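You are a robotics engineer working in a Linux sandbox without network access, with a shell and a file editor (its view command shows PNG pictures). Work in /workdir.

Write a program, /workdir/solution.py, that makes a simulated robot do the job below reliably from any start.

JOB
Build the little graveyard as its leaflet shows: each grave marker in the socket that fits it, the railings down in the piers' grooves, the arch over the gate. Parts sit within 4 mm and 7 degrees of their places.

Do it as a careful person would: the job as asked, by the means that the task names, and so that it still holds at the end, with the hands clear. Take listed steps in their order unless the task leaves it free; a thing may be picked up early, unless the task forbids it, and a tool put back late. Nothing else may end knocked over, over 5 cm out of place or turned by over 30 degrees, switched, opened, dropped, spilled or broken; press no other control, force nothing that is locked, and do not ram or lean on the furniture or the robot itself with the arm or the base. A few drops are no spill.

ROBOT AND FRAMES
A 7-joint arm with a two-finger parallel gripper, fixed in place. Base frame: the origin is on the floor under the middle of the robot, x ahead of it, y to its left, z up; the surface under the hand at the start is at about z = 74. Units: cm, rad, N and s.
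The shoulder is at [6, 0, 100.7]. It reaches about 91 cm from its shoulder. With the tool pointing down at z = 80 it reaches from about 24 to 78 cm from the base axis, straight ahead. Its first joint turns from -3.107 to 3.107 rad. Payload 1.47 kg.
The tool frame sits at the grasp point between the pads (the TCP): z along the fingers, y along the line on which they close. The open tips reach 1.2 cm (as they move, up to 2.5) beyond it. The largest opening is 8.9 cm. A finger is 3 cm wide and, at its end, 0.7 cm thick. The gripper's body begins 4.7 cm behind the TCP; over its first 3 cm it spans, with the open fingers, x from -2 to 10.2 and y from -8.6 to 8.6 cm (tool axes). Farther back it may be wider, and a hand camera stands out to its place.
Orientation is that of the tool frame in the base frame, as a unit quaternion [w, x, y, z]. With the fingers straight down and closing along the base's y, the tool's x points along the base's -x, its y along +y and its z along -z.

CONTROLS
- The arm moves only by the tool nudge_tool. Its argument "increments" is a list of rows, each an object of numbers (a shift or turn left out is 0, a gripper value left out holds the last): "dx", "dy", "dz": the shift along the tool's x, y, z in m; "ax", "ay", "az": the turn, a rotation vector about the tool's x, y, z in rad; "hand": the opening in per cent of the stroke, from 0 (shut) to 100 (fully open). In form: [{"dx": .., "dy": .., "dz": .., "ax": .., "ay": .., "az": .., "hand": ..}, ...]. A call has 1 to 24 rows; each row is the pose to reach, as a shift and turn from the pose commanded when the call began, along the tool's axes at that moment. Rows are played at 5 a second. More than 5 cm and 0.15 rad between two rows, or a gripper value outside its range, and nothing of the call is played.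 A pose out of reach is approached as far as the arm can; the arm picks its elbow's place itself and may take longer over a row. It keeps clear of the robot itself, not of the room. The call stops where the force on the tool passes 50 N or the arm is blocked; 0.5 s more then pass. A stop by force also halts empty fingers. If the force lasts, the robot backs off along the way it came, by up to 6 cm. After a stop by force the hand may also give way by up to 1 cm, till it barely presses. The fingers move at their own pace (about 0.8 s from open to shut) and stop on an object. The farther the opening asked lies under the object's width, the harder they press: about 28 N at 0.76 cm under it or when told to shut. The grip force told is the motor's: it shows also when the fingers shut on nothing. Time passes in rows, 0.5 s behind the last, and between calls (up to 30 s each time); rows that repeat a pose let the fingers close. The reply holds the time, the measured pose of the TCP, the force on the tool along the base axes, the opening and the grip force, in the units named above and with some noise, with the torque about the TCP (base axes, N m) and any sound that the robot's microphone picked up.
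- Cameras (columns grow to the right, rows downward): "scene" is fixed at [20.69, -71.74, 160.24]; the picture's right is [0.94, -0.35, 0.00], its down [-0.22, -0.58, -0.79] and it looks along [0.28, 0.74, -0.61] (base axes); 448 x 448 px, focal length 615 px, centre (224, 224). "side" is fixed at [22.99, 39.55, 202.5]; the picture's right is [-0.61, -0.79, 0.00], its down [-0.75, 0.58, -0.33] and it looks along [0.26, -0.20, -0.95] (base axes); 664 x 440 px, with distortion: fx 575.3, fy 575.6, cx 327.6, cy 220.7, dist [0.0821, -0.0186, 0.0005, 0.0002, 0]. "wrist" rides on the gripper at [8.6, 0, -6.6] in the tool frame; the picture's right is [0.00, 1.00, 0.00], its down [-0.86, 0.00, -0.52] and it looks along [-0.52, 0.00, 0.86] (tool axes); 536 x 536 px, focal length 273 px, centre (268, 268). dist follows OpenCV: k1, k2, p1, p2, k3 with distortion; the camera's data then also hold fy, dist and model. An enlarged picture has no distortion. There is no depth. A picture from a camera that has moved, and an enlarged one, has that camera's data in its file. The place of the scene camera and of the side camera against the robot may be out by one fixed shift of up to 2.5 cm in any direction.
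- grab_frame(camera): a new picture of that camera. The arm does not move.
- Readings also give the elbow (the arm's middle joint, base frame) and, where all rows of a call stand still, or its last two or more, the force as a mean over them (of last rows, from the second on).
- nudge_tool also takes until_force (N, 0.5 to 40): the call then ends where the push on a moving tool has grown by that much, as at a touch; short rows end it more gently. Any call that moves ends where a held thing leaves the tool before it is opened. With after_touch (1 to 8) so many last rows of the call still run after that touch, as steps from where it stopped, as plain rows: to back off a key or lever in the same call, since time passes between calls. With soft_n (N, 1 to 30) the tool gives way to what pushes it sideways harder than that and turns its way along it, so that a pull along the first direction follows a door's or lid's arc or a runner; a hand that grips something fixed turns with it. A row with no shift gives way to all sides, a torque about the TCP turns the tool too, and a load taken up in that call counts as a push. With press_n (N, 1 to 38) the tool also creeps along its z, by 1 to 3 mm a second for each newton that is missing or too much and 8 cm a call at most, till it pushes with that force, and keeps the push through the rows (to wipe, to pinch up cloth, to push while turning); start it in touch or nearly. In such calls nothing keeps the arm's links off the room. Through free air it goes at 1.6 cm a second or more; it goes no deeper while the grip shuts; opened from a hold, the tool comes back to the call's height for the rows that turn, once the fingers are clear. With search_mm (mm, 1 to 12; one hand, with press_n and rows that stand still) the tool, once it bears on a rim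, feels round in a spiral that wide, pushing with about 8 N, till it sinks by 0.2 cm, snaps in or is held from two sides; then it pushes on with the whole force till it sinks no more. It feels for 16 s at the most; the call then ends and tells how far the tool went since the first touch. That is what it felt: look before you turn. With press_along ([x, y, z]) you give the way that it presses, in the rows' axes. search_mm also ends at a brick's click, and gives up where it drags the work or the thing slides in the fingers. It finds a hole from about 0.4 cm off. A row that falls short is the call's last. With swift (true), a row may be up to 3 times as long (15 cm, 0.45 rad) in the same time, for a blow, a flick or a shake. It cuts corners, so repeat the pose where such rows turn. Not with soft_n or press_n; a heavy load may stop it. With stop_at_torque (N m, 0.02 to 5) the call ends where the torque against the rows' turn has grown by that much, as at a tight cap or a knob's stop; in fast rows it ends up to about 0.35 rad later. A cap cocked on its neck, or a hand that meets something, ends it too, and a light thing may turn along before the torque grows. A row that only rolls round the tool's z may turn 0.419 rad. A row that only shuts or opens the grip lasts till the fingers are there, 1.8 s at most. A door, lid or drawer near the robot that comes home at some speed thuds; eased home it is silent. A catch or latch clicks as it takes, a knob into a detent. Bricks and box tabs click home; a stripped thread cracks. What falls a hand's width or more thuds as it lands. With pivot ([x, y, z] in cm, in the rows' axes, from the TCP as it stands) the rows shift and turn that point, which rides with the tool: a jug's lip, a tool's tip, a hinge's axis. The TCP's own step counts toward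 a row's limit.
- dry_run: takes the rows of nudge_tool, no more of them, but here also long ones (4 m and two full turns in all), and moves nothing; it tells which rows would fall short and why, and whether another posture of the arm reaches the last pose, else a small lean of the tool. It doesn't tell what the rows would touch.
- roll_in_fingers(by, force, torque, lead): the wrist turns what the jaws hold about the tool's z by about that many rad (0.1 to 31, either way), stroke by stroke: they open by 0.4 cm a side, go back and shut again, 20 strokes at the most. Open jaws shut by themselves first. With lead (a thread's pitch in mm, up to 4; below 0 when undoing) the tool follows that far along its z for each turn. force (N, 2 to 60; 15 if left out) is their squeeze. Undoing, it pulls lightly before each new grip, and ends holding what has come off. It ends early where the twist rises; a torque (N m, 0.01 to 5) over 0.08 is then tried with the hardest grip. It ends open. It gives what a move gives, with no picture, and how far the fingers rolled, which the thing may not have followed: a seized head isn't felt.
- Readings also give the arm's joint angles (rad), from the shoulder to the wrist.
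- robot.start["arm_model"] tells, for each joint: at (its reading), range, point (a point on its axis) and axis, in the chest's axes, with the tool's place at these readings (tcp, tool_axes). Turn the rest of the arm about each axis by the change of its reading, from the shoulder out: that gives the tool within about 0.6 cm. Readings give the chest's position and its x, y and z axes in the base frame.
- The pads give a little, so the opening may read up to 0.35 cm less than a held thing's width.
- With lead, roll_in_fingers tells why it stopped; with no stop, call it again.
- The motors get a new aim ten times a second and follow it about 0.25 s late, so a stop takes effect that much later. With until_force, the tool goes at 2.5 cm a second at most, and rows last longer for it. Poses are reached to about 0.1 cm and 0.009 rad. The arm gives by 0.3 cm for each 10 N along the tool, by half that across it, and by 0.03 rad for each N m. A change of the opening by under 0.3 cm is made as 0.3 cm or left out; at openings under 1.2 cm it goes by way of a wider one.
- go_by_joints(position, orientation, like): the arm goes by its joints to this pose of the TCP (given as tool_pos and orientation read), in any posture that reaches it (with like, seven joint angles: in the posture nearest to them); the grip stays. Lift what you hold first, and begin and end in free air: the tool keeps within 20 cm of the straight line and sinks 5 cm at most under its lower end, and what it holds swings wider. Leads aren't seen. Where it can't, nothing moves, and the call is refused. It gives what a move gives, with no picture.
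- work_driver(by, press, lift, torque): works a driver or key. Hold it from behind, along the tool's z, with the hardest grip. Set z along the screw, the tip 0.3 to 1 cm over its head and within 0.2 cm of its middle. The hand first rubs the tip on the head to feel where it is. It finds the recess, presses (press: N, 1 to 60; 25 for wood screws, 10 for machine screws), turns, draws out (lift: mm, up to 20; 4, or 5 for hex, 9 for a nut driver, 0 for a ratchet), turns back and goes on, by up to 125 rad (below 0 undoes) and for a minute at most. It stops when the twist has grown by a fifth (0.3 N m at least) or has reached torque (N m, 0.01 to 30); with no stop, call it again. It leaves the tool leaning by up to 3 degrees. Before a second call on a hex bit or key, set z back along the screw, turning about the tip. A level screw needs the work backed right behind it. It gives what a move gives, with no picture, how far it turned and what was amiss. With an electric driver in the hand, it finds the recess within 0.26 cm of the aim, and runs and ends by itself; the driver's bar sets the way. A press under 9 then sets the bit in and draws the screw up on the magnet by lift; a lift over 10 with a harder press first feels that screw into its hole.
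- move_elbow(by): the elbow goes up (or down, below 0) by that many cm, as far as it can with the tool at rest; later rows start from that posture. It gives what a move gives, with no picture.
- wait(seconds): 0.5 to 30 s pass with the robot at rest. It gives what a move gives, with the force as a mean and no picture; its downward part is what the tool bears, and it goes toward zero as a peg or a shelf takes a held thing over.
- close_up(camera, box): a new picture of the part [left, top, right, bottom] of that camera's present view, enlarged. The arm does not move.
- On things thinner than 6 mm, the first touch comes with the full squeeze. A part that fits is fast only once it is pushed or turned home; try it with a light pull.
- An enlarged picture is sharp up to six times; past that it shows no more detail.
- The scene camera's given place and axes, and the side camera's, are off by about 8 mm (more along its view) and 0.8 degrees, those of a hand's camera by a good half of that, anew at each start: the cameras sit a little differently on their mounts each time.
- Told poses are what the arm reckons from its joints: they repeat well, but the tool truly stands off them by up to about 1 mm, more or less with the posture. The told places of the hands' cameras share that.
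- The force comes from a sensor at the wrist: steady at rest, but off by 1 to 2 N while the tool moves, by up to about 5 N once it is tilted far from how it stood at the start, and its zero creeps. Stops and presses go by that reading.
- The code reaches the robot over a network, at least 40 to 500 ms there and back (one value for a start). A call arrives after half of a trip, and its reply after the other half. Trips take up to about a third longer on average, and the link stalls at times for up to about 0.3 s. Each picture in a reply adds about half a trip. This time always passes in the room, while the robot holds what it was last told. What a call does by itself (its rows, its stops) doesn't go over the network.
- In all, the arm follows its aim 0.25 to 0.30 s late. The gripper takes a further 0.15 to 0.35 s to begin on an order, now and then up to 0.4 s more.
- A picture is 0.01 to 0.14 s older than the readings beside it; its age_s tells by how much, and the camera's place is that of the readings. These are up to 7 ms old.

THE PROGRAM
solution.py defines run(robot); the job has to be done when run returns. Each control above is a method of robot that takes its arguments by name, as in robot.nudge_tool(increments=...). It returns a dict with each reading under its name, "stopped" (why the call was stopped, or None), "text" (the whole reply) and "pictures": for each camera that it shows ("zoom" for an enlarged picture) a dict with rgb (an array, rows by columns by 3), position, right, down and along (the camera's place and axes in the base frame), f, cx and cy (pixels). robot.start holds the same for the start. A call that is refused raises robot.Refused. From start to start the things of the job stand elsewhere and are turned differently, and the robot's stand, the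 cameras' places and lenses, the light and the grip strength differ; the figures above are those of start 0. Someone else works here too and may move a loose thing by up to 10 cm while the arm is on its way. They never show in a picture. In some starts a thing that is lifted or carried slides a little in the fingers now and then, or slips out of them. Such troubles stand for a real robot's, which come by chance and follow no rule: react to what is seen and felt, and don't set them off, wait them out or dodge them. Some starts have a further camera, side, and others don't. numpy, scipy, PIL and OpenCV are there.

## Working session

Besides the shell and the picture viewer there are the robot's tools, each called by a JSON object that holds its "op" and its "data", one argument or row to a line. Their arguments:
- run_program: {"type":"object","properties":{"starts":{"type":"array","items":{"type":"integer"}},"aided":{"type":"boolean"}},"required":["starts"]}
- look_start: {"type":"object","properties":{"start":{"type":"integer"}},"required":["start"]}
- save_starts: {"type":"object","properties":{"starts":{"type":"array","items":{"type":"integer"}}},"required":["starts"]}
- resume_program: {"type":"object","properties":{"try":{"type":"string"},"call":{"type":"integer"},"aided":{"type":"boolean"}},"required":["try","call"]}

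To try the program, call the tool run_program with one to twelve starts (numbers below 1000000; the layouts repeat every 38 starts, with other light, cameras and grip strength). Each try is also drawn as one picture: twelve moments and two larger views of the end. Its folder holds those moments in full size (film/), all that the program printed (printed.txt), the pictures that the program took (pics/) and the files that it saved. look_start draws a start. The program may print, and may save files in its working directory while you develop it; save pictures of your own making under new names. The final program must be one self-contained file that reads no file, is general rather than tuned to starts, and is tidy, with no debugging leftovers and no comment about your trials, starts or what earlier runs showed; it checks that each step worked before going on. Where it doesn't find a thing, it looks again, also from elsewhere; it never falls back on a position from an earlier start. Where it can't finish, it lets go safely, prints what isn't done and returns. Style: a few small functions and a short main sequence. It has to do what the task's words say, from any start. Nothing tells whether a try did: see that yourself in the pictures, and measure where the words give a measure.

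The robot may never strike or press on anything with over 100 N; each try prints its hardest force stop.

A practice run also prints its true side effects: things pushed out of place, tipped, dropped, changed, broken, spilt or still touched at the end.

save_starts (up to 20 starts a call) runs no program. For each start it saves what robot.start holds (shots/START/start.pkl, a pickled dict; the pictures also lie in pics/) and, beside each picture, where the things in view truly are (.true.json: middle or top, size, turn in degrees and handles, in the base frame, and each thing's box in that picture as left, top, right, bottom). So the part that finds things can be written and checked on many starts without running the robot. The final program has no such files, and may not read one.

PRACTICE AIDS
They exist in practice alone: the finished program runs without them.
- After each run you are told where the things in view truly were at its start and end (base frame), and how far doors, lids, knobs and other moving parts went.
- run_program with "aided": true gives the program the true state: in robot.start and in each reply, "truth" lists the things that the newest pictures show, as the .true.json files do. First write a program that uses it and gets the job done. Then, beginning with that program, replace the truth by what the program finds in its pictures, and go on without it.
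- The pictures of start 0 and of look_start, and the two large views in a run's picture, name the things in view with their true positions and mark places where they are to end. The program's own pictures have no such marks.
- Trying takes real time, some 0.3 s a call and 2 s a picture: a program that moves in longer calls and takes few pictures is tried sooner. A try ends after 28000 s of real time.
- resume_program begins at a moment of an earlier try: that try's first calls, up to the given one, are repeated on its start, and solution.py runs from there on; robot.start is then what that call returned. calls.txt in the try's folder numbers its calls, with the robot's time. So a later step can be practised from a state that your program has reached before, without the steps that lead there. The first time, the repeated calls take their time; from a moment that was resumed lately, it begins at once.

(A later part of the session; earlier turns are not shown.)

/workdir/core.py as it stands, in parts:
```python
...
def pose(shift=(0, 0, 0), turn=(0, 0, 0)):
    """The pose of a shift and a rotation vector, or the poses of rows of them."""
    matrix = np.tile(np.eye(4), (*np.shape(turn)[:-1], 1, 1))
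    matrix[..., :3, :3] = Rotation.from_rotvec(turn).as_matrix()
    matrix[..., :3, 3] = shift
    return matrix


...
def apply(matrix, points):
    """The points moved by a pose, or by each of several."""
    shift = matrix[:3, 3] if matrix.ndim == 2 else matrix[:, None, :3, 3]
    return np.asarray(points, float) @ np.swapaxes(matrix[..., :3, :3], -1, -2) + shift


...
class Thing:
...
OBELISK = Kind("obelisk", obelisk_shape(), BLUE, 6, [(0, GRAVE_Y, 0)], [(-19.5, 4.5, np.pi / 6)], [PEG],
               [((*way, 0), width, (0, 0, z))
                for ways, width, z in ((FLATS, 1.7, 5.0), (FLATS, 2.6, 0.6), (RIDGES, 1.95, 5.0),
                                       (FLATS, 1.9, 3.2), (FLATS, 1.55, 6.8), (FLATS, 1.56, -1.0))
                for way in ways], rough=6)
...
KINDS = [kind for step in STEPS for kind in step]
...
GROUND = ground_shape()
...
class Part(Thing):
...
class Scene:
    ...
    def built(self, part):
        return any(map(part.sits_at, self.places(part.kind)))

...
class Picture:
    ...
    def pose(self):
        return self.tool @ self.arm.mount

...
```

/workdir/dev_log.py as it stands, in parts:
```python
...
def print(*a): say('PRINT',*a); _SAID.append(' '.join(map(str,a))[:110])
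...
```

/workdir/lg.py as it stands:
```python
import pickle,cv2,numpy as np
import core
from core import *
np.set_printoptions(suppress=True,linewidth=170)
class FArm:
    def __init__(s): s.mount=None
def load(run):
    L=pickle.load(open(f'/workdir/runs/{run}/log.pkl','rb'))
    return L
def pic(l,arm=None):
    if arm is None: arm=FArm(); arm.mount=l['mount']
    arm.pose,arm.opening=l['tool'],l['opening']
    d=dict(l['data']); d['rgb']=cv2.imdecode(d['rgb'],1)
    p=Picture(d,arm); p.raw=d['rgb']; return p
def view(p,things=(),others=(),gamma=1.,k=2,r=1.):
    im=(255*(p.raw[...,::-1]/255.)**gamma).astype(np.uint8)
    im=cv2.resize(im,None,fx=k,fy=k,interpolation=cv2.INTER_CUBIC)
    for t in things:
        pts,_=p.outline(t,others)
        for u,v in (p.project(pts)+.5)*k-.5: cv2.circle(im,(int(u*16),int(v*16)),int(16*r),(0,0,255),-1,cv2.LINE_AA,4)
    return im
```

```bash
cd /workdir && cat src/f_plan.py; cat mc.py
```

```text
# ---------------------------------------------------------------- planning

TILTS = pose(turn=np.outer(np.radians(np.arange(-180, 180, 10)), ACROSS))
LEANS = np.radians([0, -10, 10, -20, 20])
PAD_SPOTS = [(0, 1.0), (0, 0.5), (0, 0.2)]
PAD_SPOTS += [(side * aside, depth) for aside, depth in ((0.9, 0.55), (1.15, 0.35), (1.32, 0.17)) for side in SIDES]
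PLAY, LEAST_GAP, GOOD_GAP = 1.4, 0.2, 0.65
STANDING = [upright(0, 0, 0, yaw) for yaw in (0, np.pi / 2)]
ON_EDGE, FLAT = [[upright(0, 0, 0, yaw) @ pose(turn=np.pi / 2 * LENGTHWISE) @ posture
                  for yaw in (-np.pi / 2, 0, np.pi / 2)] for posture in STANDING[::-1]]


@dataclass
class Plan:
    hold: np.ndarray    # the tool's pose in the frame of the held part
    width: float
    opening: float      # before the fingers close
    depth: float        # so far the fingertips reach past the grip's point
    lean: float         # by so much the closing fingers tip the part
    rough: bool
    cost: float
    goal: np.ndarray = None
    entries: list = None

    def fits(self, opening):
        """Tells whether fingers that stop at this opening hold the part."""
        return 0.85 * self.width - 0.2 < opening < self.width + 0.2

    @cached_property
    def approach(self):
        """The tool's pose in the frame of the part before the fingers close."""
        pads = pose((tip_reach(self.width) - self.depth) * UP)
        return self.hold @ pads @ pose(turn=(self.lean, 0, 0)) @ inv(pads)


@lru_cache(None)
def grasps(kind):
    """All ways to hold a part, as plans that still lack a goal."""
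    found = []
    for (rank, (direction, width, point)), (aside, depth) in product(enumerate(kind.grips), PAD_SPOTS):
        frames = pose(point) @ aligned(ACROSS, direction) @ np.vstack([TILTS, TILTS @ pose(turn=np.pi * UP)])
        holds = frames @ pose((aside, 0, depth - tip_reach(width)))
        leans = LEANS if width < 2.1 and depth > 0.5 else LEANS[:1]
        plays = (PLAY, PLAY / 2) if 3 < width < 7 else (PLAY,)
        rough = rank >= len(kind.grips) - kind.rough
        for hold, lean, play in product(holds, leans, plays):
            cost = 0.15 * rank + 0.7 * (1 / depth - 1) + 4 * abs(lean) + PLAY - play
            found.append(Plan(hold, width, min(STROKE, width + play + 5 * abs(lean)), depth, lean, rough, cost))
    return found


def way_out(scene, tool, held=None):
    """Poses from tool up to the carrying height; an empty hand first backs off along its fingers."""
    tops = [scene.ground.pose[2, 3] + 9.3] + [part.corners[:, 2].max() for part in scene.parts if scene.built(part)]
    rise = max(3.0, max(tops) + 1.7 - min(hand_at(tool, 2).bottom, held.bottom if held else np.inf))
    back = np.zeros(3) if held else tool[:3, 2] * (-1, -1, 0) / max(-tool[2, 2], 0.5)
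    return [within_reach(pose(height * UP + min(height, 4) * back) @ tool)
            for height in np.linspace(0, rise, int(rise / 1.5) + 2)]


def gaps(scene, part, place, tool, plan):
    """Yields the clearances on the ways to and from tool, with the part resting at place and with it held.

    The fingertips may come down to the fixed tops, and the part may start in touch with others.
    """
    fixed = [Thing(thing.shape, raised(thing.pose, -0.3)) for thing in scene.fixed()]
    others, resting = [other for other in scene.parts if other is not part], Thing(part.shape, place)
    yield from map(hand_at(tool, plan.opening).gap, [*fixed, resting, *others])
    yield from map(hand_at(tool, plan.width).gap, [*fixed, *others])
    yield GOOD_GAP * (hand_at(plan.hold, plan.width + 0.4).gap(Thing(part.shape, np.eye(4))) > 0)
    for empty in way_out(scene, tool)[1:]:
        yield from map(hand_at(empty, plan.opening).gap, [*fixed, resting, *others])
    loose = [other for other in scene.loose() if other is not part]
    for loaded in way_out(scene, tool, resting):
        yield from map(hand_at(loaded, plan.width).gap, [*fixed, *others])
        held = Thing(part.shape, loaded @ inv(plan.hold))
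        yield from (held.gap(other) + 0.4 * (place is part.pose) for other in loose)


def room(scene, part, place, tool, plan, wanted):
    """The least of those clearances; it stops at one that is less than wanted."""
    least = GOOD_GAP
    for gap in gaps(scene, part, place, tool, plan):
        least = min(least, gap)
        if least < wanted:
            break
    return least


def strain(tools, most_twist=np.inf):
    """For each pose, a cost for leaning and for nearing the limits of the arm."""
    lean, roll = lean_and_roll(tools)
    lean, spare, twist = norm(lean, axis=-1), spare_reach(tools), wrist_twist(tools)
    roll = abs(roll) + 0.6 * np.maximum(0, lean - 0.4)
    radius = norm(wrist_at(tools)[..., :2], axis=-1)
    excess = [lean - 0.5, roll - 2, 1.5 * (twist - 2.5), 0.2 * (2.5 - spare), 0.15 * (22 - radius)]
    allowed = (spare > 0.8) & (radius > 17) & (roll < 2.75) & (twist < most_twist) & (lean < 1.12)
    return np.where(allowed, lean + np.maximum(0, excess).sum(0), np.inf)


def best_plan(scene, part, places, entries):
    """The best way to bring the part to a free one of the places, or None."""
    firm = scene.holds(part)
    plans = [plan for plan in grasps(part.kind)
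             if (part.pose @ plan.approach)[2, 2] < -0.4 and not (firm and plan.lean) and not (entries and plan.rough)]
    goals = [place @ turn for place in scene.free(places) for turn in part.kind.turns]
    picks = part.pose @ [plan.approach for plan in plans]
    puts = np.reshape(goals, (-1, 1, 4, 4)) @ [plan.hold for plan in plans]
    low_camera = 2 * np.maximum(0, -puts[..., 2, 0] - 0.4)
    tried = sum((norm((picks - miss)[:, :3, 3], axis=1) < 1.5) & (abs(picks[:, :3, 1] @ miss[:3, 1]) > 0.9)
                for miss in scene.misses)
    costs = [plan.cost for plan in plans] + strain(picks, 2.8) + strain(puts) + low_camera
    costs += np.where(tried < 3, tried, np.inf)
    best, lowest, rooms = None, 100.0, {}
    for g, p in zip(*np.unravel_index(np.argsort(costs, axis=None, kind="stable"), costs.shape)):
        wanted = max(LEAST_GAP, GOOD_GAP - (lowest - 0.1 - costs[g, p]) / 4)
        if wanted > GOOD_GAP:
            break
        if p not in rooms:
            rooms[p] = room(scene, part, part.pose, picks[p], plans[p], wanted)
        if rooms[p] >= wanted:
            release = replace(plans[p], opening=min(STROKE, plans[p].width + PLAY))
            least = min(rooms[p], room(scene, part, goals[g], puts[g, p], release, wanted))
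            if least >= wanted:
                best = replace(plans[p], goal=goals[g], entries=entries)
                lowest = costs[g, p] + 4 * (GOOD_GAP - least)
    return best


def due(scene):
    """The kinds of the first step of the leaflet that is not done."""
    steps = ([kind for kind in step if scene.free(scene.places(kind))] for step in STEPS)
    return next(filter(None, steps), [])


def way_in(scene, part):
    """The plan that builds the part in, if it is due and there is one."""
    return part.kind in due(scene) and best_plan(scene, part, scene.places(part.kind), part.kind.entries)


def way_up(scene, part):
    """The plan that stands the part in a holder or on the mat or, if it is there, brings it nearer."""
    kind = part.kind
    places, entries = (scene.holders(kind), [HOLDER]) if kind in THIN else (scene.on_mat(kind, STANDING), [])
    if any(part.sits_at(place, 1.0) for place in places):
        places = [place for place in places if norm(place[:2, 3]) < norm(part.pose[:2, 3]) - 3]
    return best_plan(scene, part, places, entries)


def way_down(scene, part):
    """The plan that lays the part on the mat so that it can be stood up from there."""
    places = scene.on_mat(part.kind, FLAT + ON_EDGE if part.kind in STOUT else FLAT)
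    places = [place for place in places if not part.sits_at(place, 1.0)]
    while plan := best_plan(scene, part, places, []):
        lying = replace(part, pose=plan.goal)
        if way_up(scene.without([part]), lying):
            return plan
        places = [place for place in places if not lying.sits_at(place)]


def way_aside(scene, part):
    """The plan that puts the part where it is handier, if there is one."""
    return way_up(scene, part) or ((part.toppled or scene.astray(part)) and way_down(scene, part))


def way_clear(scene, part):
    """A loose part or a marker that bars the way to the part, and the plan that puts it aside."""
    near = [other for other in scene.without([part]).parts
            if norm(other.centre - part.centre) < 14 and (other.kind in MARKERS or not scene.built(other))]
    near.sort(key=lambda other: norm(other.centre - part.centre))
    plans = {other: plan for other in near if (plan := way_up(scene, other) or way_down(scene, other))}
    for group in [[other] for other in plans] + [list(plans)]:
        if group and way_aside(scene.without(group), part):
            return group[0], plans[group[0]]
    return None, None


def errands(scene):
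    """Yields parts with their plans: first for those that have fallen, then for those that are due."""
    loose = sorted(scene.loose(), key=lambda part: part.kind not in due(scene))
    fallen = list(filter(scene.astray, loose))
    for parts in (fallen, [part for part in loose if part.kind in due(scene) and part not in fallen]):
        for way, part in product((way_in, way_aside), parts):
            yield part, way(scene, part)
        yield from (way_clear(scene, part) for part in parts)


def next_move(scene):
    """The most pressing part that can be taken and its plan, or None."""
    return next(((part, plan) for part, plan in errands(scene) if plan), None) if due(scene) else None


# planner on parts fallen near their own starting places:  mc.py first last [only-file]
from lg import *
import sys,time,json,glob
N={'grave cross':CROSS,'pointed obelisk':OBELISK,'round headstone':HEADSTONE,'tall gate pier':TALL_PIER,'short corner pier':SHORT_PIER,'fence railing':RAILING,'graveyard gate':GATE,'gate arch':ARCH}
def layout(n):
    T={}
    for f in glob.glob(f'shots/{n}/pics/*.true.json'):
        j=json.load(open(f))
        for t in (j if isinstance(j,list) else j['things']): T[t['name'],tuple(t['centre'])]=t
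    T=list(T.values()); g=[t for t in T if t['name']=='graveyard ground']
    if g: gx,gy=g[0]['centre'][:2]
    else:
        c=[t for t in T if t['name']=='graveyard gate'][0]['centre']; gx,gy=c[0]-13.5,c[1]+1.5
    sc=Scene(Thing(GROUND,upright(gx,gy,77.1,-np.pi/2)),None,[],[])
    for t in T:
        if t['name'] in N:
            k=N[t['name']]; p=Part(k.shape,upright(*t['centre'][:2],t['centre'][2]-t['size'][2]/2+k.foot,np.radians(t['yaw'])),k)
            for h in sc.holders(k):
                if p.sits_at(h,.5): p.pose=h
            sc.parts.append(p)
    return sc
def rest(k,rng):
    if k is OBELISK: return pose(turn=(np.pi/2+.07,0,0))
    if k is CROSS: return pose(turn=(np.pi/2+.05,0,0))
    if k is ARCH: return pose(turn=(np.pi/2+.075,0,0))
    if k in (TALL_PIER,SHORT_PIER): return pose(turn=(np.pi/2,0,0))@upright(0,0,0,rng.integers(2)*np.pi/2)
    return pose(turn=(np.pi/2,0,0))
def case(i):
    rng=np.random.default_rng(i)
    while True:
        sc=layout(rng.integers(38))
        if len(sc.parts)==11: break
    part=sc.parts[rng.integers(11)]; k=part.kind; c0=part.centre
    step=[i for i,st in enumerate(STEPS) if k in st][0]
    for p in sc.parts:
        s=[i for i,st in enumerate(STEPS) if p.kind in st][0]
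        if p is not part and (s<step or s==step and rng.random()<.5): p.pose=sc.free(sc.places(p.kind))[0]
    while True:
        post=upright(0,0,0,rng.uniform(0,6.3))@rest(k,rng); c=apply(post,k.shape.centre); xy=c0[:2]+rng.normal(0,4,2)
        if i>=1000 and rng.random()<.4: xy=xy+rng.random()*(sc.free(sc.places(k))[0][:2,3]-c0[:2])
        x,y,_=apply(inv(sc.ground.pose),(*xy,0))
        z=77.1+(0 if abs(x)<13 and abs(y)<8 else BOARD_TOP if abs(x)<33 and -9<y<21 else TABLE_TOP)
        part.pose=pose((xy[0]-c[0],xy[1]-c[1],z+.03-Thing(k.shape,post).bottom))@post
        if min(part.gap(o) for o in sc.things(part))>0.02:
            if i<1000: return sc,part
            a=rng.uniform(0,6.3); step=pose((.1*np.cos(a),.1*np.sin(a),0))
            for _ in range(40):
                nxt=replace(part,pose=step@part.pose)
                if min(nxt.gap(o) for o in sc.things(part))<0.02: return sc,part
                part.pose=nxt.pose
                x,y,_=apply(inv(sc.ground.pose),part.centre)
                if z>77 and not(abs(x)<13 and abs(y)<8) or z>74.5 and not(abs(x)<33 and -9<y<21): break
def play(sc,target):
    out=[]; moved={target}
    for _ in range(20):
        if sc.built(target) and all(p.pose[2,2]>.99 for p in moved): return out+['done']
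        m=next_move(sc)
        if not m: return out+['STUCK']
        part,plan=m
        pk,pt=part.pose@plan.approach,plan.goal@plan.hold
        info=f' L{np.degrees(norm(lean_and_roll(pk)[0])):.0f}/{np.degrees(norm(lean_and_roll(pt)[0])):.0f} T{wrist_twist(pk):.1f}/{wrist_twist(pt):.1f} c{pt[2,0]:.1f}'
        part.pose=plan.goal; moved.add(part)
        if part is target or not sc.built(part) or plan.depth<1:
            out.append(part.kind.name[:3]+('' if sc.built(part) else '>'+('B' if plan.goal[2,2]>.9 else 'D'))+f' w{plan.width} d{plan.depth}'+info)
    return out+['LONG']
if __name__=='__main__':
    ids=range(int(sys.argv[1]),int(sys.argv[2])) if sys.argv[1]!='-' else map(int,sys.argv[2:])
    for i in ids:
        sc,part=case(i); t0=time.time(); at=apply(inv(sc.ground.pose),part.centre)[:2].round(); up=(inv(sc.ground.pose)@part.pose)[:2,2].round(1)
        print(i,part.kind.name,'g',sc.ground.pose[:2,3].round(),'at',at,'up',up,play(sc,part),f'{time.time()-t0:.0f}s',flush=True)
```

```bash
cd /workdir && cat src/h_work.py; cat src/c_hand.py
```

```text
# ---------------------------------------------------------------- the work

ROUNDS, MOVES, STALLS = 20, 25, 4
PECKS = (0, 0, 0.08, -0.08, 0.16, -0.16, 0.25, -0.25)


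def confirm(arm, scene, part, slack):
    """Measures a resting part in a new picture; it may be off by slack."""
    pictures, spread = [arm.look(part.corners, 1 + slack)], (0.3, 0.3, 0.02, 0.004, 0.004, 0.05)
    moves = grid(x=(slack, slack / 8), y=(slack, slack / 8), c=(slack / 4, slack / 16))
    if lay(part, pictures, scene.things(part), pose(part.centre), [grid(), moves], spread, 0.04) < 0.5:
        raise Trouble(f"the {part.kind.name} is not where it was")


def deepen(arm, plan):
    """Sinks the fingertips as far as the top under them allows once they have closed."""
    advance = (tip_reach(plan.opening) - tip_reach(plan.width)) * arm.pose[2, 2]
    before = arm.pose
    arm.feel(raised(arm.aimed, -0.25 - advance), force=3, step=0.05)
    arm.move(raised(arm.pose, advance + 0.04))
    plan.hold = plan.hold @ inv(before) @ arm.pose


def pick(arm, scene, part, plan):
    """Takes the part and lifts it; the grasp counts as a miss till the fingers hold it."""
    scene.misses.append(part.pose @ plan.approach)
    arm.travel(way_out(scene, part.pose @ plan.approach)[-1], opening=plan.opening)
    confirm(arm, scene, part, 0.4)
    way = way_out(scene, part.pose @ plan.approach)
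    arm.move(way[-1])
    arm.feel(*way[::-1])
    if norm((arm.pose - way[0])[:3, 3]) > 0.5:
        raise Trouble(f"the fingers met something at the {part.kind.name}")
    confirm(arm, scene, part, 0.2)
    arm.move(part.pose @ plan.approach)
    if plan.depth < 0.5:
        deepen(arm, plan)
    arm.grip(0)
    if not plan.fits(arm.opening):
        arm.grip(plan.opening)
        raise Trouble(f"the {part.kind.name} was not gripped")
    scene.misses.pop()
    part.pose = arm.pose @ inv(plan.hold)
    arm.reach(*way_out(scene, arm.aimed, part))


def sight(arm, scene, part, plan):
    """Measures how the part sits in the fingers, where it may have slid and turned; returns the picture."""
    part.pose = arm.pose @ inv(plan.hold)
    picture = arm.look(part.corners, 1.5)
    pads = arm.pose @ pose((tip_reach(plan.width) - plan.depth) * UP, (0, np.arctan2(*-arm.pose[2, [0, 2]]), 0))
    searches = [grid(), raised(grid(z=(1, 0.05), b=(0.2, 0.015)), 0.5)]
    if plan.depth < 0.5 or plan.lean:
        searches.append(grid(x=(0.4, 0.1), z=(0.4, 0.1), b=(0.3, 0.02)))
    if lay(part, [picture], scene.things(part), pads, searches, (0.03, 0.04, 0.1, 0.006, 0.01, 0.01), 0.06) < 0.4:
        raise Trouble(f"the {part.kind.name} does not show in the fingers")
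    plan.hold = inv(part.pose) @ picture.tool
    return picture


def aim(scene, part, plan, picture):
    """The part's goal as it shows in the picture, free of the arm's own error."""
    site = scene.fixed()[:2] + [replace(other) for other in scene.parts if other is not part and scene.built(other)]
    fit(site, [picture], [part, *site], plan.goal, (0.1, 0.1, 0.01, 1e-4, 1e-4, 5e-4), 0.15)
    return site[0].pose @ inv(scene.ground.pose) @ plan.goal


def lower(arm, plan, goal, height, force, step):
    """Lowers the held part till it is that high over goal or is stopped; returns how high it then is."""
    arm.feel(raised(goal, height) @ plan.hold, force=force, step=step)
    if not plan.fits(arm.opening):
        raise Trouble("the part left the fingers")
    return (arm.pose @ inv(plan.hold) - goal)[2, 3]


def enter(arm, scene, part, plan, entry, goal):
    """Leads the part into the guide that it meets at that height; returns its goal as last seen."""
    force = 12 if plan.width > 0.8 and plan.depth > 0.5 else 6
    for peck in PECKS:
        lower(arm, plan, goal, entry + 0.4, 5, 0.5)
        if entry == plan.entries[0] or part.kind is RAILING:
            goal = aim(scene, part, plan, sight(arm, scene, part, plan))
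        shifted = pose(peck * unit(arm.pose[:3, 0] * (1, 1, 0))) @ goal
        lower(arm, plan, shifted, entry + 0.3, 5, 0.1)
        if lower(arm, plan, shifted, entry - 0.9, force, 0.1) < entry - 0.5:
            return shifted
    raise Trouble(f"the {part.kind.name} does not go in")


def put(arm, scene, part, plan):
    arm.travel(way_out(scene, plan.goal @ plan.hold, Thing(part.shape, plan.goal))[-1])
    if not plan.rough:
        sight(arm, scene, part, plan)
    goal, force = plan.goal, 10 if plan.entries and plan.depth > 0.5 else 4
    for entry in plan.entries:
        goal = enter(arm, scene, part, plan, entry, goal)
    if min(plan.entries, default=np.inf) > 2:
        lower(arm, plan, goal, 0.5, force, 0.3)
    lower(arm, plan, goal, -0.7, force, 0.1)
    arm.grip(plan.width + 1.0)
    part.pose = plan.goal
    arm.reach(*way_out(scene, arm.aimed))


def check_seat(arm, scene, part):
    goal, pictures, spread = part.pose, [arm.look(part.corners, 2)], (0.05, 0.05, 0.03, 0.01, 0.01, 0.02)
    beside = grid(x=(0.2, 0.05), y=(0.2, 0.05))
    above = raised(grid(x=(0.1, 0.05), y=(0.1, 0.05), z=(0.55, 0.05)), 1.25)
    if lay(part, pictures, scene.things(part), goal, [beside, above], spread, 0.04) < 0.45 or not part.sits_at(goal, 0.35):
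        raise Trouble(f"the {part.kind.name} does not sit in its place")
    part.pose = goal


def check_station(arm, scene, part):
    scene.parts.remove(part)
    examine(arm, scene, [part.kind], part.centre)
    if scene.lacks(part.kind):
        raise Trouble(f"the {part.kind.name} is not where it was put")


def build(arm, scene):
    """Builds in the parts as they are due; one that cannot go straight in is first put where it is handier."""
    for _ in range(MOVES):
        if not (move := next_move(scene)):
            break
        part, plan = move
        pick(arm, scene, part, plan)
        put(arm, scene, part, plan)
        check = check_seat if scene.built(part) else check_station
        check(arm, scene, part)


def let_go(arm, scene):
    """Sets down on the mat whatever the fingers hold, and brings the open hand up."""
    if arm.shut:
        arm.grip(0)
    if arm.shut and arm.opening > 0.15:
        spot = max((scene.at(x, MAT_Y, TABLE_TOP)[:3, 3] for x in MAT_XS),
                   key=lambda spot: min([12] + [norm(part.centre - spot) for part in scene.parts]))
        low = upright(*spot, bearing(spot) - bearing(arm.pose[:3, 3])) @ pose(-arm.pose[:3, 3]) @ arm.pose
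        low = raised(low, spot[2] + 0.2 - hand_at(low, arm.opening).bottom)
        arm.travel(within_reach(raised(low, 21)))
        arm.feel(raised(low, 15), low, force=4, step=0.3)
    arm.grip(min(STROKE, arm.opening + 1))
    arm.nudge(way_out(scene, arm.pose), 3.5)


def run(robot):
    arm, stalls = Arm(robot), 0
    scene = find_ground(arm)
    if not scene:
        print("Not done: the graveyard's ground was not found, so nothing is built.")
        return
    for _ in range(ROUNDS):
        with attempt(robot):
            let_go(arm, scene)
            scene = survey(arm, scene)
            if not due(scene):
                return
            build(arm, scene)
            stalls += bool(due(scene))
        if stalls == STALLS:
            break
    with attempt(robot):
        let_go(arm, scene)
    print("Not done:", ", ".join(kind.name for kind in KINDS if scene.free(scene.places(kind))))
# ---------------------------------------------------------------- the hand and its reach

STROKE = 8.9
SHOULDER = np.array([6.0, 0.0, 100.7])
DOWN = pose(turn=(0, np.pi, 0))
CAMERA, GAZE = np.array([8.6, 0, -6.6]), np.array([-0.52, 0, 0.86])


def tip_reach(opening):
    """How far the fingertips reach beyond the TCP."""
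    return np.sqrt(5.5 ** 2 - (opening / 2 - 0.9) ** 2) - 3.0


@lru_cache(None)
def hand_shape(opening):
    solids = [stack((rect(4.4, 9.8), -4.7), (rect(7.6, 9.8), -14)), block(8, 8, -26, -14),
              block(2.4, 3.4, -12.8, -8.2, -4.7), block(9.2, 3.4, -10.5, -6.7, 6.6)]
    tip = tip_reach(opening)
    for side in SIDES:
        def layer(thickness, back):
            return rect(3.0, thickness, 0, side * (opening + thickness) / 2), tip - back
        solids += [stack(layer(0.7, 0), layer(0.7, 4)), stack(layer(1.2, 1.6), layer(1.2, 4)),
                   stack(layer(1.8, 3.9), layer(4.2, 6.4), layer(4.2, 8))]
    return Shape(solids, step=0.4)


def hand_at(tool, opening):
    return Thing(hand_shape(round(opening, 1)), tool)


def bearing(point):
    return np.arctan2(point[..., 1] - SHOULDER[1], point[..., 0] - SHOULDER[0])


def tool_pose(point, lean=(0, 0, 0), roll=0.0):
    """A tool pose by its lean from straight down and its roll, which is about the last joint's angle."""
    return pose(point, lean) @ pose(turn=(bearing(np.array(point)) - roll - np.pi) * UP) @ DOWN


def lean_and_roll(tool):
    x, z = tool[..., :3, 0], tool[..., :3, 2]
    lean = unit(np.cross(-UP, z)) * np.arccos(np.clip(-z[..., 2:], -1, 1))
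    level = x + z * x[..., 2:] / np.maximum(1 - z[..., 2:], 1e-9)
    return lean, (bearing(tool[..., :3, 3]) - np.arctan2(level[..., 1], level[..., 0]) + np.pi) % (2 * np.pi) - np.pi


def wrist_at(tool):
    """The place of the wrist, counted from the shoulder."""
    return tool[..., :3, 3] - 24.7 * tool[..., :3, 2] - SHOULDER


def spare_reach(tool):
    """By how much the arm could still stretch at this pose."""
    z, wrist = tool[..., :3, 2], wrist_at(tool)
    return 64.9 - np.hypot((wrist * z).sum(-1), norm(np.cross(wrist, z), axis=-1) - 7.6)


def wrist_twist(tool):
    """About how far the last joint, or the fifth with a margin, is turned at this pose with the elbow up."""
    y, z, forearm = tool[..., :3, 1], tool[..., :3, 2], wrist_at(tool) * (1, 1, 0)
    for _ in range(4):
        axle = unit(np.cross(forearm, z))
        joint = wrist_at(tool) - 7.6 * np.cross(z, axle)
        span, ahead = norm(joint, axis=-1, keepdims=True), unit(joint * (1, 1, 0))
        slope = np.arccos(-joint[..., 2:] / span) - np.arccos(np.minimum(1, (span + 347 / span) / 70.2)) - 0.22
        forearm = ahead * np.sin(slope) - UP * np.cos(slope)
    fifth, last = [np.arccos(np.clip((axle * axis).sum(-1), -1, 1)) for axis in (np.cross(UP, ahead), -y)]
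    return np.maximum(fifth + 0.7, last)


def within_reach(tool):
    """The pose drawn toward the shoulder as far as the reach asks."""
    while spare_reach(tool) < 0.8:
        tool = pose(0.3 * unit((SHOULDER - tool[:3, 3]) * (1, 1, 0))) @ tool
    return tool


def viewpoint(target, distance, roll, lean=(0, 0, 0)):
    """A tool pose from which the wrist camera looks at target."""
    return within_reach(tool_pose(target, lean, roll) @ pose(-CAMERA - distance * GAZE))


def path(start, goal, step):
    """Poses on the straight way to goal, turning the way round that the wrist allows."""
    ends = [np.r_[tool[:3, 3], np.hstack(lean_and_roll(tool))] for tool in (start, goal)]
    way = ends[1] - ends[0]
    turn = norm(way[3:6]) + abs(way[6]) + norm(way[:2]) / 25
    count = int(max(norm(way[:3]) / step, turn / 0.13)) + 1
    return [tool_pose(at[:3], at[3:6], at[6]) for at in np.linspace(*ends, count + 1)[1:]]
```

```bash
cd /workdir && cat > t53.py <<'E'
from mc import *
import core
from collections import Counter
L=load('032_start33')
g,grass,n,parts=[l['scene'] for l in L if 'scene' in l][-1]
K={k.name:k for k in KINDS}
sc=Scene(Thing(GROUND,g),grass,[Part(K[n].shape,p,K[n]) for n,p in parts],[])
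print(sc.ground.pose[:3,3])
print([(p.kind.name,apply(inv(sc.ground.pose),p.centre).round(1), sc.built(p)) for p in sc.parts])
ob=[p for p in sc.parts if p.kind is OBELISK]
print([ (inv(sc.ground.pose)@p.pose).round(2) for p in ob])
E
OMP_NUM_THREADS=1 python3 t53.py; ls runs | tail -8; tail -20 runs/*032*33*/printed.txt 2>/dev/null | cut -c1-300
```

```text
[60.79183541 -8.02936354 77.11533452]
[('cross', array([7.8, 4.2, 2.5]), True), ('headstone', array([-7.8,  4.2,  1.9]), True), ('tall pier', array([-28.5,   5. ,   3.2]), False), ('tall pier', array([18.5,  4.5,  3.2]), False), ('short pier', array([-28.1,  -4. ,   1.9]), False), ('short pier', array([-20.6,  -4.5,   1.9]), False), ('railing', array([-21.5,  13.5,   0.5]), False), ('gate', array([ 1.5, 13.5,  1.7]), False)]
[]
029_start133
030_start133
032_start133
032_start33
032_start57
032_start61
032_start62
032_start63
```

```bash
cd /workdir && ls runs/032_start33; tail -30 runs/032_start33/printed.txt | cut -c1-300; cat src/g_find.py
```

```text
calls.txt
film
film.png
log.pkl
log.txt
pics
printed.txt
solution.py
S11/0; CRO; OBE; DROP; S11/1; OBE(D t109 w1.7 d0.5); a move was stopped: stopped in row 6: the held thing left the tool; the commanded pose is now the measured one; S11/1; HEA; slide headstone [-0.1 -0.   0.2] [-0. -1.  0.]; S11/2; S11/2; S11/2; Not done: obelisk, tall pier, short pier, railing, gat
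# ---------------------------------------------------------------- finding the ground and the parts

GROUND_HEIGHT = 74 - TABLE_TOP
CORNER, CELL, CELLS = np.array([-42, -28, TABLE_TOP + 0.2]), 0.4, (210, 128, 26)
CALIBRATION = [(-17, 32, 1.6), (-17, 32, -1.6), (0, 24, -1.6, (0.3, 0, 0)), (0, 24, 0, (0, -0.3, 0)), (0, 32, 0),
               (0, 24, 1.6, (0.3, -0.2, 0)), (17, 32, 1.6), (17, 32, -1.6)]


def grass_patch(picture):
    """The largest patch of grass colour: its pose as the ground's, its two sides and its tints."""
    purple, warmth, _ = np.moveaxis(picture.tints, -1, 0)
    mask = ((purple + warmth < 0.04) & (purple - warmth < -0.5) & (warmth > 0.1)).astype(np.uint8)
    mask = cv2.morphologyEx(mask, cv2.MORPH_OPEN, np.ones((5, 5)))
    patches = cv2.findContours(mask, cv2.RETR_EXTERNAL, cv2.CHAIN_APPROX_SIMPLE)[0]
    if not patches:
        raise Trouble("no grass shows")
    rays, eye = picture.rays(max(patches, key=cv2.contourArea)[:, 0]), picture.pose[:3, 3]
    points = eye + rays * (GROUND_HEIGHT - eye[2]) / np.minimum(rays[:, 2:], -0.2)
    middle, sides, angle = cv2.minAreaRect(points[:, :2].astype(np.float32))
    yaw = np.radians(angle + 90 * (sides[0] < sides[1]))
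    return upright(*middle, GROUND_HEIGHT, yaw), sorted(sides), np.median(picture.tints[mask > 0], axis=0)


def spot_ground(arm, direction):
    """Looks for the ground in that direction from the robot; returns it and its tints."""
    target = np.array([56 * np.cos(direction), 56 * np.sin(direction), GROUND_HEIGHT])
    for distance in (44, 36):
        arm.travel(viewpoint(target, distance, 0), STROKE)
        picture = arm.look()
        place, sides, grass = grass_patch(picture)
        target = place[:3, 3]
    if not np.allclose(sides, (16, 26), rtol=0.2):
        raise Trouble("the ground does not show")
    ways = [Thing(GROUND, place @ upright(0, 0, 0, yaw)) for yaw in (0, np.pi)]
    moves = grid(x=(1, 0.1), y=(1, 0.1), z=(2, 0.5), c=(0.03, 0.015))
    return max(ways, key=lambda way: scan(way, [picture], [], place, moves, 0.1)), grass


def calibrate(arm, ground):
    """Measures the ground from all sides, and with it where the camera sits on the hand."""
    views, start, mount = [], ground.pose, arm.mount
    for x, *view in CALIBRATION:
        arm.travel(viewpoint(apply(start, (x, 0, 0)), *view))
        picture, seen = arm.look(ground.corners), replace(ground)
        scan(seen, [picture], [], start, grid(x=(2.8, 0.2), y=(2.8, 0.2), z=(1.2, 0.4)), 0.15)
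        if min(fit([seen], [picture], [], seen.pose, (1, 1, 1, 0.02, 0.02, 0.03), reach) for reach in (0.4, 0.15)) > 0.7:
            views.append((picture, picture.project(seen.corners)))

    def misses(change):
        ground.pose, arm.mount = start @ upright(*change[:4]), mount @ pose(change[4:7], change[7:])
        pixels = [picture.project(ground.corners) - corners for picture, corners in views]
        return np.r_[np.ravel(pixels), change[4:7] / 0.5, change[7:] / 0.01]

    if len(views) < 6 or misses(least_squares(misses, np.zeros(10), loss="soft_l1").x).std() > 3:
        arm.mount = mount
        raise Trouble("the ground could not be measured")


def find_ground(arm):
    """The scene, still without its parts; None if the ground shows nowhere."""
    for direction in (0, 0.5, -0.5, 1.1, -1.1, 0):
        with attempt(arm.robot):
            arm.unwind()
            ground, grass = spot_ground(arm, direction)
            calibrate(arm, ground)
            return Scene(ground, grass, [], [])


def coloured(scene, kind, pictures, points, others):
    """For each point, the share of the pictures that show it in the kind's colour."""
    low, high = np.moveaxis(kind.colour, 2, 0)[:, :, None] + scene.grass
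    votes, views = np.zeros((2, len(points)))
    for picture in pictures:
        shown = picture.shows(points, others)
        u, v = picture.project(points[shown]).round().astype(int).T
        votes[shown] += ((picture.tints[v, u] > low) & (picture.tints[v, u] < high)).all(2).any(0)
        views += shown
    return votes / np.maximum(views, 3.5)


def colour_field(scene, kind, pictures):
    """For each cell of the space over the table, how much it stands out in the kind's colour."""
    def shares(cells):
        points = apply(scene.ground.pose, CORNER + CELL * cells)
        share = coloured(scene, kind, pictures, points, None)
        share[share > 0.2] = coloured(scene, kind, pictures, points[share > 0.2], scene.things())
        return share

    field = in_chunks(shares, np.indices(CELLS, np.int16).reshape(3, -1).T, 15000).reshape(CELLS)
    return np.maximum(0, field - ndimage.uniform_filter(field, (25, 25, 1)))


def spots(scene, field):
    """The places where the field is densest."""
    peaks = ndimage.gaussian_filter(field ** 2, 2)
    peaks -= ndimage.gaussian_filter(peaks, (8, 8, 0))
    cells = np.argwhere(peaks == ndimage.maximum_filter(peaks, (13, 13, 51)))
    return apply(scene.ground.pose, CORNER + CELL * cells[np.argsort(-peaks[tuple(cells.T)])[:6]])


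def guesses(scene, kind, field, spot):
    """Parts near spot that fill cells of their colour and leave those round them empty."""
    def flaw(places):
        cells = (apply(inv(scene.ground.pose) @ places, kind.shape.probes.reshape(-1, 3)) - CORNER) / CELL
        inside, outside = np.split(ndimage.map_coordinates(field, cells.T, order=1), 2)
        return outside.mean(0) - inside.mean(0)

    places = pose(RANDOM.normal(spot, 1.3, (10000, 3)), Rotation.random(10000, RANDOM).as_rotvec())
    places = places @ pose(-kind.shape.centre)
    places = places[np.argsort(in_chunks(flaw, places))[:80]]
    for size in (0.8, 0.5, 0.3, 0.2):
        places = np.array([moved[flaw(moved).argmin()] for moved in places[:, None] @ jitter(kind.shape, size, 100)])
    parts = []
    for place in places[np.argsort(flaw(places))]:
        if len(parts) < 24 and not any(part.sits_at(place, 0.8) for part in parts):
            parts.append(Part(kind.shape, place, kind))
    return parts


def measure(scene, part, pictures, searches, spread):
    """Fits a part to the pictures; tells from 0 to 1 how well its outline and its colour show."""
    others = scene.things(part)
    share = lay(part, pictures, others, pose(part.centre), searches, spread, 0.09)
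    inside, outside = [coloured(scene, part.kind, pictures, points, others).mean()
                       for points in apply(part.pose, part.shape.probes)]
    return share * min(1.0, (inside - outside) / 0.35)


def sift(scene, parts, pictures):
    """Lays the guessed parts on the pictures; returns the one that shows best, and how well it does."""
    for size, keep in ((0.4, 16), (0.25, 8), (0.12, 4)):
        moves = jitter(parts[0].shape, size, 800)
        parts = sorted(parts, key=lambda part: -scan(part, pictures, scene.things(), part.pose, moves, 0.6 * size))[:keep]
    scores = [measure(scene, part, pictures, [grid()], (0.2,) * 3 + (0.06,) * 3) for part in parts]
    return parts[np.argmax(scores)], max(scores)


def likenesses(part):
    """The part as it is, rolled onto its next side, and turned end over end."""
    centre = part.shape.centre
    turns = [pose(turn=a * LENGTHWISE) @ pose(turn=c * UP) for a in (0, np.pi) for c in (0, np.pi / 2)]
    return [replace(part, pose=part.pose @ pose(centre + shift * UP) @ turn @ pose(-centre))
            for turn, shift in product(turns, (0, -0.8, 0.8))]


def examine(arm, scene, kinds, spot):
    """Looks closely at a spot from four sides; a part of those kinds that shows there joins the scene."""
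    pictures = []
    for roll in np.array([2.1, 0.7, -0.7, -2.1]) * np.copysign(1, arm.joints[6]):
        arm.travel(viewpoint(spot, 30, roll))
        pictures.append(arm.look(spot[None], 7.5))
    field = colour_field(scene, kinds[0], pictures)
    rough = [sift(scene, guesses(scene, kind, field, spot), pictures)[0] for kind in kinds]
    part, score = max((sift(scene, likenesses(part), pictures) for part in rough), key=lambda found: found[1])
    if score > 0.52:
        scene.parts.append(part)


def search(arm, scene, kind, pictures):
    """Examines the spots at which the pictures hint at a part of that kind, while one is lacking."""
    field = colour_field(scene, kind, pictures)
    for spot in spots(scene, field):
        if not scene.lacks(kind):
            break
        part, score = sift(scene, guesses(scene, kind, field, spot), pictures)
        if score > 0.25:
            alike = [other for other in KINDS if other.colour is kind.colour and scene.lacks(other)]
            examine(arm, scene, alike, part.centre)


def recognise(scene, pictures):
    """Adds to the scene the parts that stand in their places or holders."""
    searches, spread = [grid(), raised(grid(z=(0.7, 0.1)), 1.1)], (0.1, 0.1, 0.05, 0.02, 0.02, 0.03)
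    for kind in KINDS:
        for place in scene.places(kind) + scene.holders(kind):
            part = Part(kind.shape, place, kind)
            if scene.lacks(kind) and all(norm(part.centre - other.centre) > 1.5 for other in scene.parts):
                if measure(scene, part, pictures, searches, spread) > 0.35:
                    scene.parts.append(part)


def overview(arm, scene, y, rolls):
    """Pictures of a strip of the table along the ground."""
    pictures = []
    for number, x in enumerate((-21, 0, 21)):
        for roll in rolls[::-1] if number % 2 else rolls:
            arm.travel(viewpoint(scene.at(x, y, BOARD_TOP)[:3, 3], 35, roll), STROKE)
            pictures.append(arm.look())
    return pictures


def survey(arm, scene):
    """The scene with all its parts found anew. Looks from more sides while one is lacking."""
    scene, pictures = replace(scene, parts=[]), []
    for strip in ((3, (-1.5, 0, 1.5)), (-14, (-0.8, 0.8)), (14, (-2.2, 2.2))):
        pictures += overview(arm, scene, *strip)
        if fit([replace(scene.ground)], pictures, [], scene.ground.pose, (0.02,) * 3 + (0.001,) * 3, 0.2) < 0.35:
            print("the ground is not where it was")
            return find_ground(arm) or scene
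        recognise(scene, pictures)
        for kind in filter(scene.lacks, KINDS):
            search(arm, scene, kind, pictures)
        if not any(map(scene.lacks, KINDS)):
            break
    return scene
```

```bash
cd /workdir && grep -n FOUND runs/032_start33/log.txt | cut -c1-250 | tail; cat > t53.py <<'E'
from mc import *
import core
from collections import Counter
L=load('032_start33')
S=[l['scene'] for l in L if 'scene' in l]
print([len(s[3]) for s in S][-30:])
g,grass,n,parts=[s for s in S if len(s[3])==11][-1]
K={k.name:k for k in KINDS}
sc=Scene(Thing(GROUND,g),grass,[Part(K[n].shape,p,K[n]) for n,p in parts],[])
print(sc.ground.pose[:3,3])
print([(p.kind.name,apply(inv(sc.ground.pose),p.centre).round(1), sc.built(p)) for p in sc.parts])
ob=[p for p in sc.parts if p.kind is OBELISK]
print([ (inv(sc.ground.pose)@p.pose).round(2) for p in ob])
E
OMP_NUM_THREADS=1 python3 t53.py
```

```text
488:  FOUND headstone [65.04 -0.21 78.97] up [-0.  0.  1.] built | true-est [-0.04  0.01 -0.07] tilt 0 est 0.3 yaw -0
489:  FOUND tall pier [65.84 20.47 80.34] up [ 0. -0.  1.]  | true-est [-0.04  0.03 -0.04] tilt 0 est 0.2 yaw -0
490:  FOUND tall pier [ 65.28 -26.53  80.31] up [ 0. -0.  1.]  | true-est [ 0.02  0.03 -0.01] tilt 0 est 0.1 yaw 0
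491:  FOUND short pier [56.81 20.03 79.  ] up [-0.  0.  1.]  | true-est [-0.01 -0.03  0.  ] tilt 0 est 0.3 yaw 0
492:  FOUND short pier [56.31 12.53 79.03] up [-0.  0.  1.]  | true-est [-0.01 -0.03 -0.03] tilt 0 est 0.1 yaw -0
493:  FOUND railing [74.27 13.49 77.61] up [-0.   -0.01  1.  ]  | true-est [ 0.03  0.01 -0.21] tilt 0 est 0.6 yaw -0
494:  FOUND gate [74.31 -9.51 78.8 ] up [-0.  0.  1.]  | true-est [-0.01  0.01 -0.2 ] tilt 0 est 0.2 yaw -0
495:  FOUND obelisk [71.23  3.77 76.01] up [ 0.86 -0.5  -0.11]  | true-est [-0.03  0.03 -0.01] tilt 96 est 96.4 yaw -21
496:  FOUND railing [74.62  1.5  77.57] up [-0.   -0.12  0.99]  | true-est [-0.02  0.   -0.17] tilt 8 est 7.1 yaw -0
497:  FOUND arch [80.6  -8.62 78.14] up [-0. -0.  1.]  | true-est [ 0.    0.02 -0.14] tilt 0 est 0.0 yaw -0
[7, 7, 7, 8, 8, 8]Traceback (most recent call last):
  File "/workdir/t53.py", line 7, in <module>
    g,grass,n,parts=[s for s in S if len(s[3])==11][-1]
                    ~~~~~~~~~~~~~~~~~~~~~~~~~~~~~~~^^^^
IndexError: list index out of range
```

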